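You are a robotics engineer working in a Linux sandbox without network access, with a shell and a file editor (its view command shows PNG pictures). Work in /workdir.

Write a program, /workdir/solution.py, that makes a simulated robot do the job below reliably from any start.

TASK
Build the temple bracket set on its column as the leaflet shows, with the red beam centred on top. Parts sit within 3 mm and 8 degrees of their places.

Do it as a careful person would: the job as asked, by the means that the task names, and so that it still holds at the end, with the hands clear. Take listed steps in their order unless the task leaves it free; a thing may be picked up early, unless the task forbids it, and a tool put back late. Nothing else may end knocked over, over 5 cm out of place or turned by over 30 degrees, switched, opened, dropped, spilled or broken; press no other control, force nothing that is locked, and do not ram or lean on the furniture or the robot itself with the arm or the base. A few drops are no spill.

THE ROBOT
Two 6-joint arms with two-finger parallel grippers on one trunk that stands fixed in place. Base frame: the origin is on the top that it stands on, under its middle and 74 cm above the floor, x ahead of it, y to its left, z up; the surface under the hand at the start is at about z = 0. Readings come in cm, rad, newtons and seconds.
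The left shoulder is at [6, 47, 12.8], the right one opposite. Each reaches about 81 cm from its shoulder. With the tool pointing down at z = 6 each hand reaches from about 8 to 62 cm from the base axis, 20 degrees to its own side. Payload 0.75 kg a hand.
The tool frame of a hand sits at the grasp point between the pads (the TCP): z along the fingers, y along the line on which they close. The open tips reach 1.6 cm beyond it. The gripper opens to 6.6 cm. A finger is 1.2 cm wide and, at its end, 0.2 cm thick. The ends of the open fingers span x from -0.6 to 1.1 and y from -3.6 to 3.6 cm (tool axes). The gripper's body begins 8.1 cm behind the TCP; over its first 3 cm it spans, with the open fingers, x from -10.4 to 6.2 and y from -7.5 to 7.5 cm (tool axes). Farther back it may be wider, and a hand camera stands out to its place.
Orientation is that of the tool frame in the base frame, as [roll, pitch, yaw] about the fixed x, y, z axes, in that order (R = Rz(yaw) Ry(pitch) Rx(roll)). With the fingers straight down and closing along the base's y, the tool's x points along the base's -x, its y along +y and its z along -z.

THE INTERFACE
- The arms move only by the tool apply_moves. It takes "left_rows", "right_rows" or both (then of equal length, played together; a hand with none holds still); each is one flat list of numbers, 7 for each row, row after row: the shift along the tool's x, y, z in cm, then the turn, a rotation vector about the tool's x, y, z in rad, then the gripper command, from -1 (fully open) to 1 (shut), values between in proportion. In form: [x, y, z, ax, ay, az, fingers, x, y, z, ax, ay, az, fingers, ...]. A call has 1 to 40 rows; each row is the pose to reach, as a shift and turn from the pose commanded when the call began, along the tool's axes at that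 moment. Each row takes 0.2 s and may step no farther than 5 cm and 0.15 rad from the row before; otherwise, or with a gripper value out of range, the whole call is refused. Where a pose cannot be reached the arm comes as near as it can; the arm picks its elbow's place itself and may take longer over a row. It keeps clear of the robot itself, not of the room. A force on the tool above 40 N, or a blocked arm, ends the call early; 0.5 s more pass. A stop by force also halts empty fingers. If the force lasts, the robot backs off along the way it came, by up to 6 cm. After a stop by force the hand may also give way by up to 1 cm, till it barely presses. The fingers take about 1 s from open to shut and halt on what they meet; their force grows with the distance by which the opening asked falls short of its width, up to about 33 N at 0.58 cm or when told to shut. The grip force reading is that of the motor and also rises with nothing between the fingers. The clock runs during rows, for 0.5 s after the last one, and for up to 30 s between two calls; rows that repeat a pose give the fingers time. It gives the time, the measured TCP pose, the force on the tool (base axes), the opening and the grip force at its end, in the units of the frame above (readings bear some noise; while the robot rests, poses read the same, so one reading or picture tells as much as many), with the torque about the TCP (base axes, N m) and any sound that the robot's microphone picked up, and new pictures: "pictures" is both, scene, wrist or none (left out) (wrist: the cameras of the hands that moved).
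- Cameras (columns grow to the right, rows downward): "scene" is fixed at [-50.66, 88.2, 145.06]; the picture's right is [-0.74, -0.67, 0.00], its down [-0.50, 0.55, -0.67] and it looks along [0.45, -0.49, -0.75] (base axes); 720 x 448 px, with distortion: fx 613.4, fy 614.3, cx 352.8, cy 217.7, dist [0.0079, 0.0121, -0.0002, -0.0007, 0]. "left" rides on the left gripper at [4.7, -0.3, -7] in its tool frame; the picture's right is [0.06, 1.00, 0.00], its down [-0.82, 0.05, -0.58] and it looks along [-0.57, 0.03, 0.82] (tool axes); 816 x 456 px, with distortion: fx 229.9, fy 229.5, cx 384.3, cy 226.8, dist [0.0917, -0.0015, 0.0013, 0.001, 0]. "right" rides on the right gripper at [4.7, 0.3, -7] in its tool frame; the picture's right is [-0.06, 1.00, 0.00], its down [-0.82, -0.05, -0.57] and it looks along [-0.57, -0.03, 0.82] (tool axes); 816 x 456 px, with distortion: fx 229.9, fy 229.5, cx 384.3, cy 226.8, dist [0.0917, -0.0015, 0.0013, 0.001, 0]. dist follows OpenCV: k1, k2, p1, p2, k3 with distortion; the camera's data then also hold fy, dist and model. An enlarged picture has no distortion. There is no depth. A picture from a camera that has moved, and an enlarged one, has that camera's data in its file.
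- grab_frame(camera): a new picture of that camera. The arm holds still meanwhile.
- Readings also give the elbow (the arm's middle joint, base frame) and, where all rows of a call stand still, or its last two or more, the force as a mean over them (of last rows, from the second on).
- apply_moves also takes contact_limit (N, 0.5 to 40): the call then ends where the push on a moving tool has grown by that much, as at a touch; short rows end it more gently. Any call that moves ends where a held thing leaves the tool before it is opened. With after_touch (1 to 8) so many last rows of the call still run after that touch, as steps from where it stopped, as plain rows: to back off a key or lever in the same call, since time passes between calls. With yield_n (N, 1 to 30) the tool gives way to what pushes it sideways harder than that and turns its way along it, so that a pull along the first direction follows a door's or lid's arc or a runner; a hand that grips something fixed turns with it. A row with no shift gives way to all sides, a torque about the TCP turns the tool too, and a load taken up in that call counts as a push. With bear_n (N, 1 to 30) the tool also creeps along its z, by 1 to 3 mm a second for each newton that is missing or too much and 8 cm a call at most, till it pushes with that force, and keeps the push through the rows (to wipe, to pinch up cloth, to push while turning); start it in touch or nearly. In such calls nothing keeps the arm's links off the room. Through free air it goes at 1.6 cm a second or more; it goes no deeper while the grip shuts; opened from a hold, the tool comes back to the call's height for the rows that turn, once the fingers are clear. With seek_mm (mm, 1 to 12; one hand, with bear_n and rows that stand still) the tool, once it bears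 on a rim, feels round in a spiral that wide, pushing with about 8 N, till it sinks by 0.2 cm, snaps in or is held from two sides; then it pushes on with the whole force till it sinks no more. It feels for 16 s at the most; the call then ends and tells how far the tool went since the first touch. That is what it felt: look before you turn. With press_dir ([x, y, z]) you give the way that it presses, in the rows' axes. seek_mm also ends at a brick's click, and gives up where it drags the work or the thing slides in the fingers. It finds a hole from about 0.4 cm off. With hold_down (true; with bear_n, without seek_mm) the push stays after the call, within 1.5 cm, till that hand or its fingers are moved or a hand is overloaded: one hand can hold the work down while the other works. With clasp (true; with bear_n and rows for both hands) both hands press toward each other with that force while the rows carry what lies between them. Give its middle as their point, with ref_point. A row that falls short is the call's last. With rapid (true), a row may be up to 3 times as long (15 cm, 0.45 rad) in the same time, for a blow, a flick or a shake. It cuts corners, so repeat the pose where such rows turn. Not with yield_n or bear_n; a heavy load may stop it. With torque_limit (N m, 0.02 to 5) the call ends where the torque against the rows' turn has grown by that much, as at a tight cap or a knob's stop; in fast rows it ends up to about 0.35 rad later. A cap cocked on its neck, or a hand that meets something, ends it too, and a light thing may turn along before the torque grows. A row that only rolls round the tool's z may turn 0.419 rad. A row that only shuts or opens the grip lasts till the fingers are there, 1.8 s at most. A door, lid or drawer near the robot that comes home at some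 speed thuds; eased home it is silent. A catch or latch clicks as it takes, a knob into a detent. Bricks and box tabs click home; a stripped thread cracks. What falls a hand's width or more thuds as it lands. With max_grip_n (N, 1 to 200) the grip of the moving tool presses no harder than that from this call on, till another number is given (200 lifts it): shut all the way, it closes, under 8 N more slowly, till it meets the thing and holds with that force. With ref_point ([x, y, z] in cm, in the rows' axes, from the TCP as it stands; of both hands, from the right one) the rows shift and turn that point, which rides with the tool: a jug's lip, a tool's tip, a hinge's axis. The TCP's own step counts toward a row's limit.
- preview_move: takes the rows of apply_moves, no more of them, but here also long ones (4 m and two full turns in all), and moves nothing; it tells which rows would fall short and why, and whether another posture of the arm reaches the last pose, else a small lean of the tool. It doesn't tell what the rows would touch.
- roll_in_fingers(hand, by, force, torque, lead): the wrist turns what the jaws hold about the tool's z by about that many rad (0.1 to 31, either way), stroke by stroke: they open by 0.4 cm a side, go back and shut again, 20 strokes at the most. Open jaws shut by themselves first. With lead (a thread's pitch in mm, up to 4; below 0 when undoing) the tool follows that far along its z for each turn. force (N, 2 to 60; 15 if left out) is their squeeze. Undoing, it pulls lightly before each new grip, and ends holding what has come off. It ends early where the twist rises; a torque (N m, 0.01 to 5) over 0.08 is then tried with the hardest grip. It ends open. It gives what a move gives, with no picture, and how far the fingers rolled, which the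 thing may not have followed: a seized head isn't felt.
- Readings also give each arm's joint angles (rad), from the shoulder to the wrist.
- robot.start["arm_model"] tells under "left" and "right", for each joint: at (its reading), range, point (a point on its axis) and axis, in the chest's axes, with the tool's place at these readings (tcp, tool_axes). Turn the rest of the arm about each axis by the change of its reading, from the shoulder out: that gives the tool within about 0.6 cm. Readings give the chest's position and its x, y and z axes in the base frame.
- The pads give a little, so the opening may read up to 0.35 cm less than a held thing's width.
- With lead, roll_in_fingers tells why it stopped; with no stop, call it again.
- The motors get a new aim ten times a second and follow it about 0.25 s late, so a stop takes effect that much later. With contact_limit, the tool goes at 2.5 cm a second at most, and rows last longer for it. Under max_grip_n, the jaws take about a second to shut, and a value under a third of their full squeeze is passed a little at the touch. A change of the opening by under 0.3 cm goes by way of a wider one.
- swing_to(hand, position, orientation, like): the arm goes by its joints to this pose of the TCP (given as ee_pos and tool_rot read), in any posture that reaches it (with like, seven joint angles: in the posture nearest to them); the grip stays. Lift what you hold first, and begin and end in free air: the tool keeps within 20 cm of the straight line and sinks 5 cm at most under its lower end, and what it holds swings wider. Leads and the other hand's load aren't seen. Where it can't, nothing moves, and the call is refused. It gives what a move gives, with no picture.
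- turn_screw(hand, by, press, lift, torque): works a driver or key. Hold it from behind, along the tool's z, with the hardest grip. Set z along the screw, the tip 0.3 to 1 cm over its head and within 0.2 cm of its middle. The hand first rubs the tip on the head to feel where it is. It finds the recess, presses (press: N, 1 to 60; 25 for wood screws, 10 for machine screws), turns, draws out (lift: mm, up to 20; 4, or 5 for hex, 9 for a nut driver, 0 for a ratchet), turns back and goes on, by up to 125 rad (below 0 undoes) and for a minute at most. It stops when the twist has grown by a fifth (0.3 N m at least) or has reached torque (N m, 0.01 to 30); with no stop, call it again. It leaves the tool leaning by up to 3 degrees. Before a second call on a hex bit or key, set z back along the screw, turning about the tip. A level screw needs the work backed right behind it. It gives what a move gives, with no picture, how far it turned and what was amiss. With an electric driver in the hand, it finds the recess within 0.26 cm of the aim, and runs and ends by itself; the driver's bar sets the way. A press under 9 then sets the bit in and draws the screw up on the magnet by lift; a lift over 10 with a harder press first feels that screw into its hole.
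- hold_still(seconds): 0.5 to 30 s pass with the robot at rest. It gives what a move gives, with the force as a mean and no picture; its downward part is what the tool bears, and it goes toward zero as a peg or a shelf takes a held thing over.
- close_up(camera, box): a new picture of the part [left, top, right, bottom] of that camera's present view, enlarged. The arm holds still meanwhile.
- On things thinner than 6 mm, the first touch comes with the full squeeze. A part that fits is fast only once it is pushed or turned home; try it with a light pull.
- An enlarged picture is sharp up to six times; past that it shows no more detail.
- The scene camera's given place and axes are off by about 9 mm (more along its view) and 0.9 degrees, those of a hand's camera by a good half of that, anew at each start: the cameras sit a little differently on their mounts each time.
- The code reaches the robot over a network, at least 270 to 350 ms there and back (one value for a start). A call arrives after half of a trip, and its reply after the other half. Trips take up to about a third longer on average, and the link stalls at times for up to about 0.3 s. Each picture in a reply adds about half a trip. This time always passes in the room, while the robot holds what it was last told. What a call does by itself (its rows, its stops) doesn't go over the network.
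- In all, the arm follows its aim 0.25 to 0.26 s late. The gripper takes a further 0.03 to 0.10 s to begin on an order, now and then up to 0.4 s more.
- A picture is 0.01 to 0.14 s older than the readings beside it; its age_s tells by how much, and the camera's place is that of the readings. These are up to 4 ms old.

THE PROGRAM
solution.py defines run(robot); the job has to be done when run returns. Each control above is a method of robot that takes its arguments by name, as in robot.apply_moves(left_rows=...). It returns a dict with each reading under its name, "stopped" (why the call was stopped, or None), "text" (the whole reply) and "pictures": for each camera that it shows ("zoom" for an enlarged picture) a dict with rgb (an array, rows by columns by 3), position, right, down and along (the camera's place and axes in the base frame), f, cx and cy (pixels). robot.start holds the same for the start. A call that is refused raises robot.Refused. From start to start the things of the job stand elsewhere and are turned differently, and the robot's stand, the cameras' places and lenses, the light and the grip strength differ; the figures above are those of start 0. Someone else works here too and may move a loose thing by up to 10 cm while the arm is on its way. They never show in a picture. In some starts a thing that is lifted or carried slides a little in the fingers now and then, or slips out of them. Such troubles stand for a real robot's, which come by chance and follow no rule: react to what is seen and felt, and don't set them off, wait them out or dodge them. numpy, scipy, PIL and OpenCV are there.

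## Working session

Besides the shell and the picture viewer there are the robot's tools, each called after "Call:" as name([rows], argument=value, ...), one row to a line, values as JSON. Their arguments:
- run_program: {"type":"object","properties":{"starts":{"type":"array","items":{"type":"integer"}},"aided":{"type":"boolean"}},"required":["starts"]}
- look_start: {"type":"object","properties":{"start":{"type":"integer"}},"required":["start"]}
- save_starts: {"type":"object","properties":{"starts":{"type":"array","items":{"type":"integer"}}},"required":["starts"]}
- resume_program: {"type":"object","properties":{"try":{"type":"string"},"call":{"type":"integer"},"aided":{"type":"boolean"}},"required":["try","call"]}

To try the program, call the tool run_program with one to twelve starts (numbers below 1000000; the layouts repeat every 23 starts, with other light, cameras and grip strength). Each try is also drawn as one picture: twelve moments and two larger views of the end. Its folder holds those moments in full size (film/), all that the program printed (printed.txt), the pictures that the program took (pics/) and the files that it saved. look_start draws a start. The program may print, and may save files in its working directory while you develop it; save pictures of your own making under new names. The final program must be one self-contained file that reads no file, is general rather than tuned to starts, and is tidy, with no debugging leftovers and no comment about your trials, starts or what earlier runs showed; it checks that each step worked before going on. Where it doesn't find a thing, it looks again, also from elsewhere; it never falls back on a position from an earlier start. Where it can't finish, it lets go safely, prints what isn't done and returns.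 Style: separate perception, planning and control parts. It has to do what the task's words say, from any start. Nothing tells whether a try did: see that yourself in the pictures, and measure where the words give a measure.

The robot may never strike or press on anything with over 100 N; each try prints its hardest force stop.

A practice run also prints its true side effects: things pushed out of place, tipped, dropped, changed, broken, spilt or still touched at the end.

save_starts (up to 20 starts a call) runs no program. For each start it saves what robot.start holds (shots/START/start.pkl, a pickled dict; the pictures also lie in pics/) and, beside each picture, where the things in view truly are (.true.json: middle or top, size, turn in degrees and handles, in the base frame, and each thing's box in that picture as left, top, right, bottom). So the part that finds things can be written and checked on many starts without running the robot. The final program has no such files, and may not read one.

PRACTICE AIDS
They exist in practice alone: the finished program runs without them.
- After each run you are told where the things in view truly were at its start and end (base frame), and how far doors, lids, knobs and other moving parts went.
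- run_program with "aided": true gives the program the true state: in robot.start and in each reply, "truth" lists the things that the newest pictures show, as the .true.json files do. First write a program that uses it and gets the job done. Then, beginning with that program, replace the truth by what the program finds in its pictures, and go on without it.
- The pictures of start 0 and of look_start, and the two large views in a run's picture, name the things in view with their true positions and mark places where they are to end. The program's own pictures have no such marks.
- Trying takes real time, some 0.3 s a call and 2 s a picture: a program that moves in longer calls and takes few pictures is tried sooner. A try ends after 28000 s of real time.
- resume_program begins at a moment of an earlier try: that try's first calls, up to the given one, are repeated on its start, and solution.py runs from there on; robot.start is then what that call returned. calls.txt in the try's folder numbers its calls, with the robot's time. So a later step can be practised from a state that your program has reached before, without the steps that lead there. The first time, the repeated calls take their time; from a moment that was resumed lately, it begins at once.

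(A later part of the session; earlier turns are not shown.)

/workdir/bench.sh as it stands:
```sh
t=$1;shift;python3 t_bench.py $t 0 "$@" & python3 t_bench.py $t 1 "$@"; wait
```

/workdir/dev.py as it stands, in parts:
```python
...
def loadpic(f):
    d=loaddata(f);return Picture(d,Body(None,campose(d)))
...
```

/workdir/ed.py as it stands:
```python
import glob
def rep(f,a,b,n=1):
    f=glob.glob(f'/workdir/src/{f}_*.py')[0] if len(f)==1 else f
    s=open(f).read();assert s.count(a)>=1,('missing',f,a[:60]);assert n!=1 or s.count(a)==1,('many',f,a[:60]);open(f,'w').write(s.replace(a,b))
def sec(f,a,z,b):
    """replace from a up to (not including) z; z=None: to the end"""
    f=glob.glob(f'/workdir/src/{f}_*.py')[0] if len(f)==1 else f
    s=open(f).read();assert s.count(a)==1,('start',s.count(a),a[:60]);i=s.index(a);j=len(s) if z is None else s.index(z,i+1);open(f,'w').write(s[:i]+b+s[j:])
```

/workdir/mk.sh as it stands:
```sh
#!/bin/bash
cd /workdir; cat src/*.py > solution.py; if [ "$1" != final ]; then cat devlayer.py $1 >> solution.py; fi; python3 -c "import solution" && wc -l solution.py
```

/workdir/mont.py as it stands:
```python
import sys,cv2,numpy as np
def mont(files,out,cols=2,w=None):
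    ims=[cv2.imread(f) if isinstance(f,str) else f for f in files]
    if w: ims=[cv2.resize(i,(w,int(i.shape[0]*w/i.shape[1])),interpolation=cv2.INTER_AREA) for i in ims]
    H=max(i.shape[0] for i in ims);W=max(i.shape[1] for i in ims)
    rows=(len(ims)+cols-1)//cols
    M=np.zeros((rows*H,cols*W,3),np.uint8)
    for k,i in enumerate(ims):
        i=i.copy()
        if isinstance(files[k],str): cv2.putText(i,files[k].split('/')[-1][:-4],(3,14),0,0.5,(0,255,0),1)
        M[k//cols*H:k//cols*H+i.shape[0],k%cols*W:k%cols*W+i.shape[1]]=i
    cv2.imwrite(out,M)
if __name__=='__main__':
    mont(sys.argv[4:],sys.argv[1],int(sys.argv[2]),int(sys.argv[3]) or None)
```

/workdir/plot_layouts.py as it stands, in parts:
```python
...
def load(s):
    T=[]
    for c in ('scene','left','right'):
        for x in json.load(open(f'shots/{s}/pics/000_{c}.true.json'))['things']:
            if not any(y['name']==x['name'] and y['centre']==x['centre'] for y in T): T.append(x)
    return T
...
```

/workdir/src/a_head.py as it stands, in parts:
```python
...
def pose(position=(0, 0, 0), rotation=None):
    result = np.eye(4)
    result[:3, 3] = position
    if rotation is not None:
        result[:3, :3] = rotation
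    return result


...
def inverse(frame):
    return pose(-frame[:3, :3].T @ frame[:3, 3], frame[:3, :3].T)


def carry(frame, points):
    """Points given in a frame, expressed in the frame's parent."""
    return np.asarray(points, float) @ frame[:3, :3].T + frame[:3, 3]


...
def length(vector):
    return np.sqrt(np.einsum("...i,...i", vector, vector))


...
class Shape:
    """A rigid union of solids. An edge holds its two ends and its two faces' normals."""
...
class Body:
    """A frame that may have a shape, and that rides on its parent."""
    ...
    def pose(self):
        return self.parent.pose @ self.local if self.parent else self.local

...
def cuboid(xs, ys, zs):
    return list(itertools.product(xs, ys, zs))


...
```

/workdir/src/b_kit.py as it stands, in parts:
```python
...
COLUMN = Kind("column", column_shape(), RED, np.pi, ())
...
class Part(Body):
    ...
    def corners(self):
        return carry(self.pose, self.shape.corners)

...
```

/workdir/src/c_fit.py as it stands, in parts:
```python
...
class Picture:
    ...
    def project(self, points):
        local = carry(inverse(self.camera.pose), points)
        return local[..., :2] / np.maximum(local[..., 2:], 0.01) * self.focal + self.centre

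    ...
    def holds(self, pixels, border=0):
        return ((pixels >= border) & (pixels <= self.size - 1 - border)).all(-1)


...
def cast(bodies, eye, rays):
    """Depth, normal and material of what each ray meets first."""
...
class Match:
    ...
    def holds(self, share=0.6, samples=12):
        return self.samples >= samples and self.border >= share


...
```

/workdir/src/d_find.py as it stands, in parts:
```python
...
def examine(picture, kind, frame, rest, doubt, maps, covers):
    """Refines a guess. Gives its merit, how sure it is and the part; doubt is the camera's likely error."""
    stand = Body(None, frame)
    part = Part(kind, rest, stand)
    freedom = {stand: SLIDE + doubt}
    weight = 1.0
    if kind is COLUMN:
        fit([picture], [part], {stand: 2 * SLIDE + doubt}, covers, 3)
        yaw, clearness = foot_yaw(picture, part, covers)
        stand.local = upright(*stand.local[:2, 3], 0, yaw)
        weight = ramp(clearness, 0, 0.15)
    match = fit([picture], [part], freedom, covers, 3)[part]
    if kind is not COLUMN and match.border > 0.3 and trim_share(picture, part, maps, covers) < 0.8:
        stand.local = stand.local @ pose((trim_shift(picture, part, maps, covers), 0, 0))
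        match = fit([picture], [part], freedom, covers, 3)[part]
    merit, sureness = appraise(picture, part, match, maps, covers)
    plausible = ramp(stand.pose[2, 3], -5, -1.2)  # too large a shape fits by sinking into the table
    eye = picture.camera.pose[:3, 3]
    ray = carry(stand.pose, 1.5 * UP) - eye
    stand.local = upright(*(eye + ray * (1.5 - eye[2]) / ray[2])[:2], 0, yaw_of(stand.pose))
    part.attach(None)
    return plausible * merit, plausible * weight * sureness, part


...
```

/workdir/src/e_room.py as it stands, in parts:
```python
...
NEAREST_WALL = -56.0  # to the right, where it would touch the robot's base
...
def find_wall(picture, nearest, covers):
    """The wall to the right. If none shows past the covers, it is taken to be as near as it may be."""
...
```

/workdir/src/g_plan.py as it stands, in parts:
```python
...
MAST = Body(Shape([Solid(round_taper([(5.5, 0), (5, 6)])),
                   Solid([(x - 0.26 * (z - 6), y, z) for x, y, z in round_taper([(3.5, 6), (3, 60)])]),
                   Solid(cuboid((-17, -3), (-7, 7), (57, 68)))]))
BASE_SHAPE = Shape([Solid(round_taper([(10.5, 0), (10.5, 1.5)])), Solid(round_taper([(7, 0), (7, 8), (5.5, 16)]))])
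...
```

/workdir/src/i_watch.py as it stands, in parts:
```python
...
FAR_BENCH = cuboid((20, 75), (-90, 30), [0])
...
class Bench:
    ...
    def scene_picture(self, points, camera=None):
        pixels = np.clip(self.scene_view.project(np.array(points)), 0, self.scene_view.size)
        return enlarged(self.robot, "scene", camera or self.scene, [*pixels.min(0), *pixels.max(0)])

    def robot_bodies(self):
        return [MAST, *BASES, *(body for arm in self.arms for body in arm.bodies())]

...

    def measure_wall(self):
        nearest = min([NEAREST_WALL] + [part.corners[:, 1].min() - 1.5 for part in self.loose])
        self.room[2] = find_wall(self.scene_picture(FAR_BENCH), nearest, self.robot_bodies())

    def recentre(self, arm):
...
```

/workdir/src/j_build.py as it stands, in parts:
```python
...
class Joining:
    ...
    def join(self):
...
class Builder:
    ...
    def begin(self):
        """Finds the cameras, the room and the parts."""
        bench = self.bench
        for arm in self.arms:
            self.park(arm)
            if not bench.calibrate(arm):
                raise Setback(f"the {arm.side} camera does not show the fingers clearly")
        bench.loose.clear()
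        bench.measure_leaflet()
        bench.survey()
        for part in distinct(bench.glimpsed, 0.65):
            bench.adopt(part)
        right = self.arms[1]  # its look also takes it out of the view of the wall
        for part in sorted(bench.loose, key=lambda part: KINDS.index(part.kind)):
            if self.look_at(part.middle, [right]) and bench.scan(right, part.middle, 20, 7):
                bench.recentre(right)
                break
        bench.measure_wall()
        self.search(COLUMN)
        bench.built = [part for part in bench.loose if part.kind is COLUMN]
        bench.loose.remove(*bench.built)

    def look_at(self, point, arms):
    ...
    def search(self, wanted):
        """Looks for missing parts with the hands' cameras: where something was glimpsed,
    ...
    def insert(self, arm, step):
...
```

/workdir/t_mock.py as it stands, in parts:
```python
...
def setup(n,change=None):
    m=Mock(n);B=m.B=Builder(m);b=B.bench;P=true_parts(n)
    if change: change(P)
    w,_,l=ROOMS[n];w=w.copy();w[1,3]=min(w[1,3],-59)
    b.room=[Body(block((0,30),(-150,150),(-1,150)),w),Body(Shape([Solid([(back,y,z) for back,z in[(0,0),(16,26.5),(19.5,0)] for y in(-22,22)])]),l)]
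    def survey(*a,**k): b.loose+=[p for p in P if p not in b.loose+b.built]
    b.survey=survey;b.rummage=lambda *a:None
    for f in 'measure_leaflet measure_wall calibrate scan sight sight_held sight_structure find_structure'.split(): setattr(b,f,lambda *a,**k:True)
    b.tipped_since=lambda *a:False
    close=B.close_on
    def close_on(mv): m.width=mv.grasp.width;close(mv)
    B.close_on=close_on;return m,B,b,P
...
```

View /workdir/v/a.png

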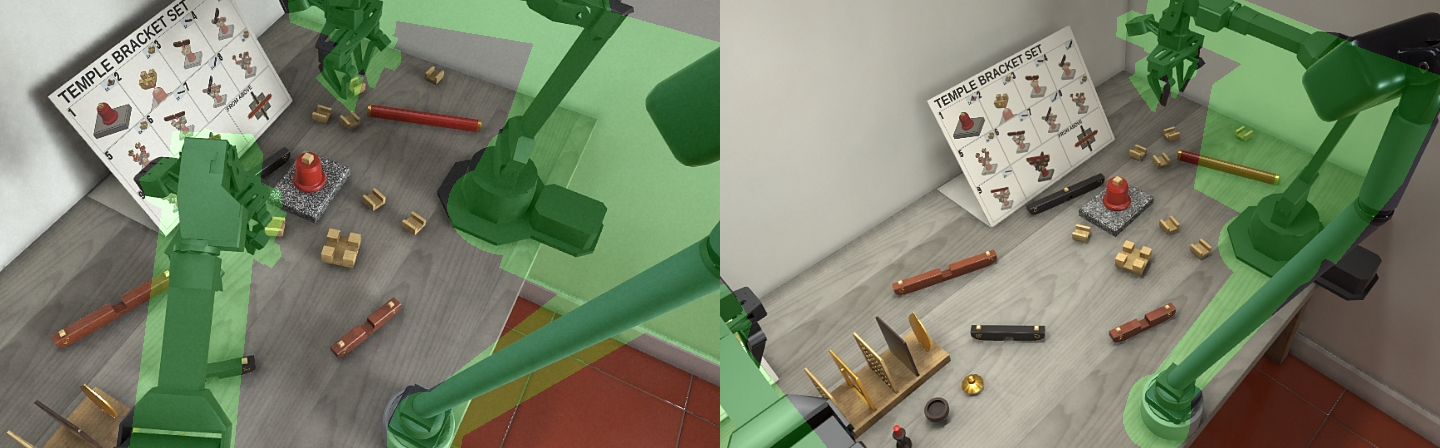

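```bash
cd /workdir && export OMP_NUM_THREADS=1 OPENBLAS_NUM_THREADS=1; cat > /tmp/t.py <<'EOF'
import sys;sys.path.insert(0,'/workdir')
from dev import *
xs,ys,zs=np.arange(-28,8.),np.arange(-10,11.),np.arange(44,78.,1.5);P=np.array(cuboid(xs,ys,zs));dark=seen=0;C=[]
for s,w,f,cam,cov in pickle.load(open('walls.pkl','rb')):
    if w=='s':
        pic=loadpic(f);u=pic.project(P);ok=pic.holds(u)&(carry(inverse(cam),P)[:,2]>5)
        if ok.mean()>.1:
            g=pic.rgb.mean(-1);u=np.clip(u,0,(719,447)).astype(int);dark=dark+ok*(g[u[:,1],u[:,0]]<.72*np.median(g));seen=seen+ok;C.append(cam[:3,3])
C=np.array(C);print(len(C),C.min(0),C.max(0))
o=((dark/np.maximum(seen,1)>.62)&(seen>8)).reshape(len(xs),len(ys),len(zs))
print('     x from -28',' '*22,'y from -10')
for k in range(len(zs))[::-1]: print('%4.1f'%zs[k],''.join('#' if v else '.' for v in o[:,:,k].any(1)),''.join('#' if v else '.' for v in o[:,:,k].any(0)))
EOF
python3 /tmp/t.py
```

```text
123 [-61.99 -44.03  68.74] [ 11.28 138.02 157.16]
     x from -28                        y from -10
77.0 ..........#######................... ...............######
75.5 ..........########.................. ............#########
74.0 ..........#########................. .........############
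72.5 ...........########................. .......##############
71.0 ...........########................. ....#################
69.5 ...........#########................ ..##################.
68.0 ...........#########................ #####################
66.5 ...........#########................ ####################.
65.0 ...........##########............... #####################
63.5 ...........##########............... ####################.
62.0 ...........##########............... #####################
60.5 ...........##########............... ####################.
59.0 ...........#########................ ####################.
57.5 ...........######................... #####################
56.0 ...........#####.................... #####################
54.5 ...........######................... .####################
53.0 ...........######................... .####################
51.5 ............######.................. .##################..
50.0 ............#######................. .##################..
48.5 ............#######................. ..##################.
47.0 .............#######......#......... ..##################.
45.5 .............#######......##........ .###################.
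44.0 .............########..######....... ####################.
```

```bash
cd /workdir && export OMP_NUM_THREADS=1 OPENBLAS_NUM_THREADS=1; cat > /tmp/t.py <<'EOF'
import sys;sys.path.insert(0,'/workdir')
from dev import *
L=[];H=np.array([-11,0,62.]);share=[]
G=np.array(cuboid(range(10,55,3),range(-60,30,3),[1]))
for s,w,f,cam,cov in pickle.load(open('walls.pkl','rb')):
    if w=='s':
        pic=loadpic(f);e=cam[:3,3];share.append((round(100*np.mean(cast([Body(Shape(MAST.shape.solids[2:]))],e,G-e)[0]<1)),s))
        if pic.holds(pic.project(H),5): L.append((np.degrees(np.arctan2(e[1],e[2]-62)),s,f,cam))
print(sorted(share)[::-1][:14])
L.sort(key=lambda x:x[0]);print([(round(a),s) for a,s,*_ in L]);ims=[]
for a,s,f,cam in [L[i] for i in np.linspace(0,len(L)-1,5).astype(int)]:
    pic=loadpic(f);im=cv2.imread(f);im=(255*(im/255)**.6).astype(np.uint8)
    for box,c in [(((-17,-3),(-7,7),(57,68)),(0,255,0)),(((-16,-7),(-5,5),(58,65)),(0,0,255))]:
        cv2.polylines(im,[cv2.convexHull(pic.project(np.array(cuboid(*box))).astype(np.int32))],True,c)
    u=pic.project(H);k=length(cam[:3,3]-H)/pic.focal*8;ims.append(cv2.warpAffine(im,np.array([[k,0,150-k*u[0]],[0,k,150-k*u[1]]]),(300,300)))
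cv2.imwrite('v/a.png',np.hstack(ims))
EOF
python3 /tmp/t.py
```

```text
[(20, 8), (14, 15), (11, 119), (10, 13), (10, 10), (10, 0), (9, 179), (9, 148), (9, 124), (9, 118), (7, 3), (6, 190), (6, 155), (6, 135)]
[(-31, 178), (37, 124), (37, 137), (37, 119), (41, 183), (42, 141), (42, 15), (43, 170), (43, 193), (43, 148), (44, 8), (44, 10), (44, 9), (45, 173), (45, 13), (46, 4), (46, 185), (46, 121), (47, 0), (47, 101), (47, 142), (48, 184), (48, 117), (48, 181), (48, 135), (48, 18), (49, 3), (49, 195), (49, 107), (49, 21), (49, 155), (49, 182), (49, 5), (50, 140), (50, 190), (50, 159), (51, 16), (51, 103), (52, 144), (52, 138), (53, 126), (53, 118), (53, 104), (54, 122), (54, 11), (54, 14), (55, 114), (55, 19), (55, 186), (55, 109), (56, 158), (56, 179), (56, 153), (56, 102), (56, 123), (56, 146), (56, 187), (56, 6), (57, 111), (57, 113), (57, 134), (57, 149), (57, 131), (58, 17), (58, 125), (58, 110), (59, 167), (59, 168), (59, 166), (60, 22), (60, 129), (60, 196), (61, 116), (61, 180), (63, 105), (63, 127), (63, 175), (64, 174), (64, 12), (64, 100), (65, 152), (66, 56), (66, 163), (66, 197), (66, 108), (67, 177), (67, 132), (68, 154), (68, 164), (69, 160), (69, 194), (69, 1), (69, 143), (69, 198), (69, 145), (69, 106), (70, 128), (71, 169), (73, 112), (74, 2)]
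```

View /workdir/v/a.png

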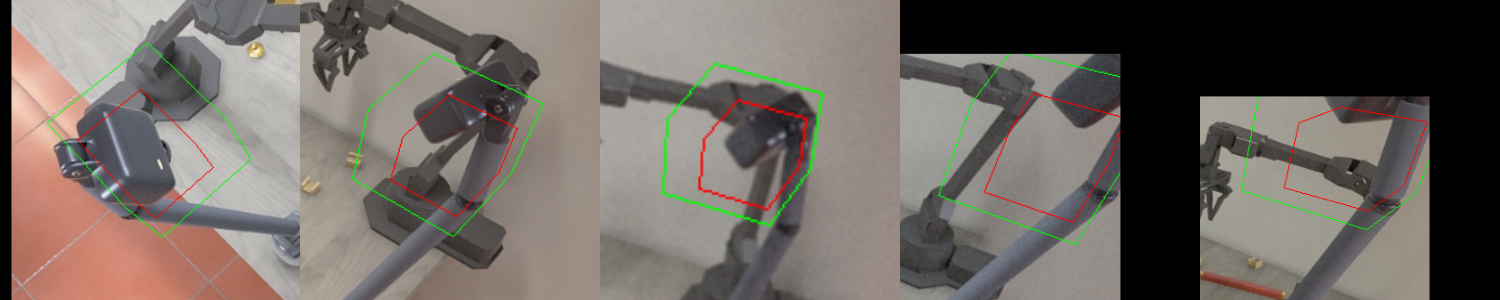

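```bash
cd /workdir && export OMP_NUM_THREADS=1 OPENBLAS_NUM_THREADS=1; sed -i 's/Solid(cuboid((-17, -3), (-7, 7), (57, 68)))/Solid(cuboid((-17, -8), (-5, 5), (64, 71)) + cuboid((-16, -11), (-2, 2), [58]))/' src/g_plan.py; sed -i 's/^L.sort(key=lambda x:x\[0\]);print.*;ims=\[\]/L.sort(key=lambda x:x[0]);ims=[]/; s/^    for box,c in .*/    for box,c in [(x.corners,(0,255,0)) for x in MAST.shape.solids[1:]]:/; s/np.array(cuboid(\*box))/box/' /tmp/t.py; python3 /tmp/t.py
```

```text
[(6, 8), (5, 15), (3, 124), (3, 119), (2, 10), (2, 0), (1, 13), (0, 198), (0, 197), (0, 196), (0, 195), (0, 194), (0, 193), (0, 192)]
```

View /workdir/v/a.png

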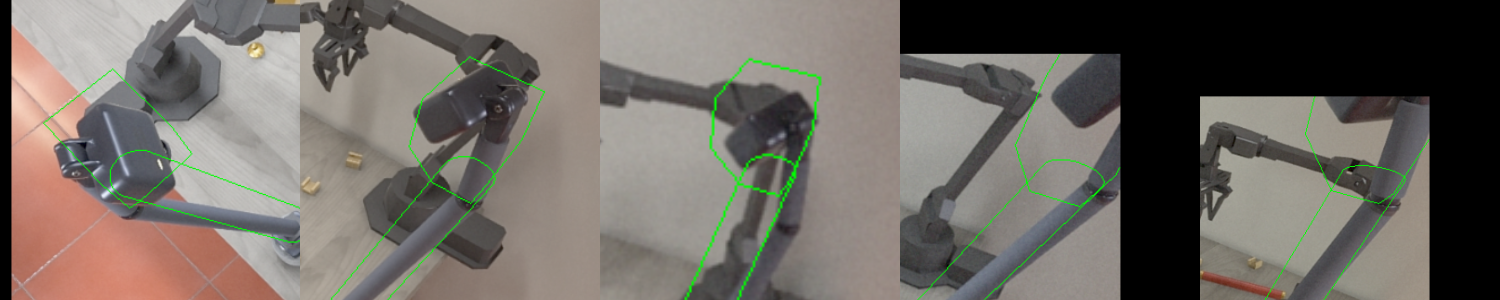

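```bash
cd /workdir && export OMP_NUM_THREADS=1 OPENBLAS_NUM_THREADS=1; cat > /tmp/e.py <<'EOF'
import sys; sys.path.insert(0,'/workdir')
from ed import *
rep('i','''    def measure_wall(self):
        nearest = min([NEAREST_WALL] + [part.corners[:, 1].min() - 1.5 for part in self.loose])
        self.room[2] = find_wall(self.scene_picture(FAR_BENCH), nearest, self.robot_bodies())
''','''    def right_end(self):
        return min([0.0] + [part.corners[:, 1].min() for part in self.loose])

    def measure_wall(self):
        nearest = min(NEAREST_WALL, self.right_end() - 1.5)
        self.room[2] = find_wall(self.scene_picture(FAR_BENCH), nearest, self.robot_bodies())

    def wall_too_near(self):
        return self.right_end() < self.room[2].pose[1, 3] - 1
''')
rep('j','''        self.search(COLUMN)
''','''        self.search(COLUMN)
        if bench.wall_too_near():
            bench.measure_wall()
''')
EOF
python3 /tmp/e.py; grep -c plausible src/d_find.py; ./mk.sh; python3 t_mock.py 0; cp src/d_find.py /tmp/d_new.py; sed -i 's/plausible = ramp(stand.pose\[2, 3\], -5, -1.2)/plausible = 1.0/' src/d_find.py; bash bench.sh pA 039 2>&1 | tail -3;  cp /tmp/d_new.py src/d_find.py; bash bench.sh pB 039 2>&1 | tail -3; python3 t_bench.py cmp pA pB 1; grep -n 'plausible =' src/d_find.py
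```

```text
2
2557 solution.py
scene ok, hand ok, wrong attitude, other [315 271  12  19] [315 271  12  19]
185:    plausible = ramp(stand.pose[2, 3], -5, -1.2)  # too large a shape fits by sinking into the tableTraceback (most recent call last):
  File "/workdir/t_mock.py", line 40, in <module>
    for n in sys.argv[1:]: play(int(n))
                           ~~~~^^^^^^^^
  File "/workdir/t_mock.py", line 38, in play
    m,B,b,P=setup(n);t=time.process_time();B.build();print(n,'built',len(b.built),'calls',m.calls,'%.0fs'%(time.process_time()-t))
                                           ~~~~~~~^^
  File "/workdir/src/j_build.py", line 465, in build
    if not self.attempt(self.advance, step, setbacks):
           ~~~~~~~~~~~~^^^^^^^^^^^^^^^^^^^^^^^^^^^^^^
  File "/workdir/src/j_build.py", line 454, in attempt
    action(*arguments)
    ~~~~~~^^^^^^^^^^^^
  File "/workdir/src/j_build.py", line 422, in advance
    self.begin()
    ~~~~~~~~~~^^
  File "/workdir/src/j_build.py", line 250, in begin
    if bench.wall_too_near():
       ~~~~~~~~~~~~~~~~~~~^^
  File "/workdir/src/i_watch.py", line 105, in wall_too_near
    return self.right_end() < self.room[2].pose[1, 3] - 1
                              ~~~~~~~~~^^^
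IndexError: list index out of range
```

```bash
cd /workdir && export OMP_NUM_THREADS=1 OPENBLAS_NUM_THREADS=1; sed -i "s/'measure_leaflet measure_wall calibrate/'measure_leaflet measure_wall wall_too_near calibrate/" t_mock.py; ./mk.sh; python3 t_mock.py 0 9; cp -r src bak/12
```

```text
2557 solution.py
0 built 14 calls 323 9s
9 built 14 calls 349 19s
```

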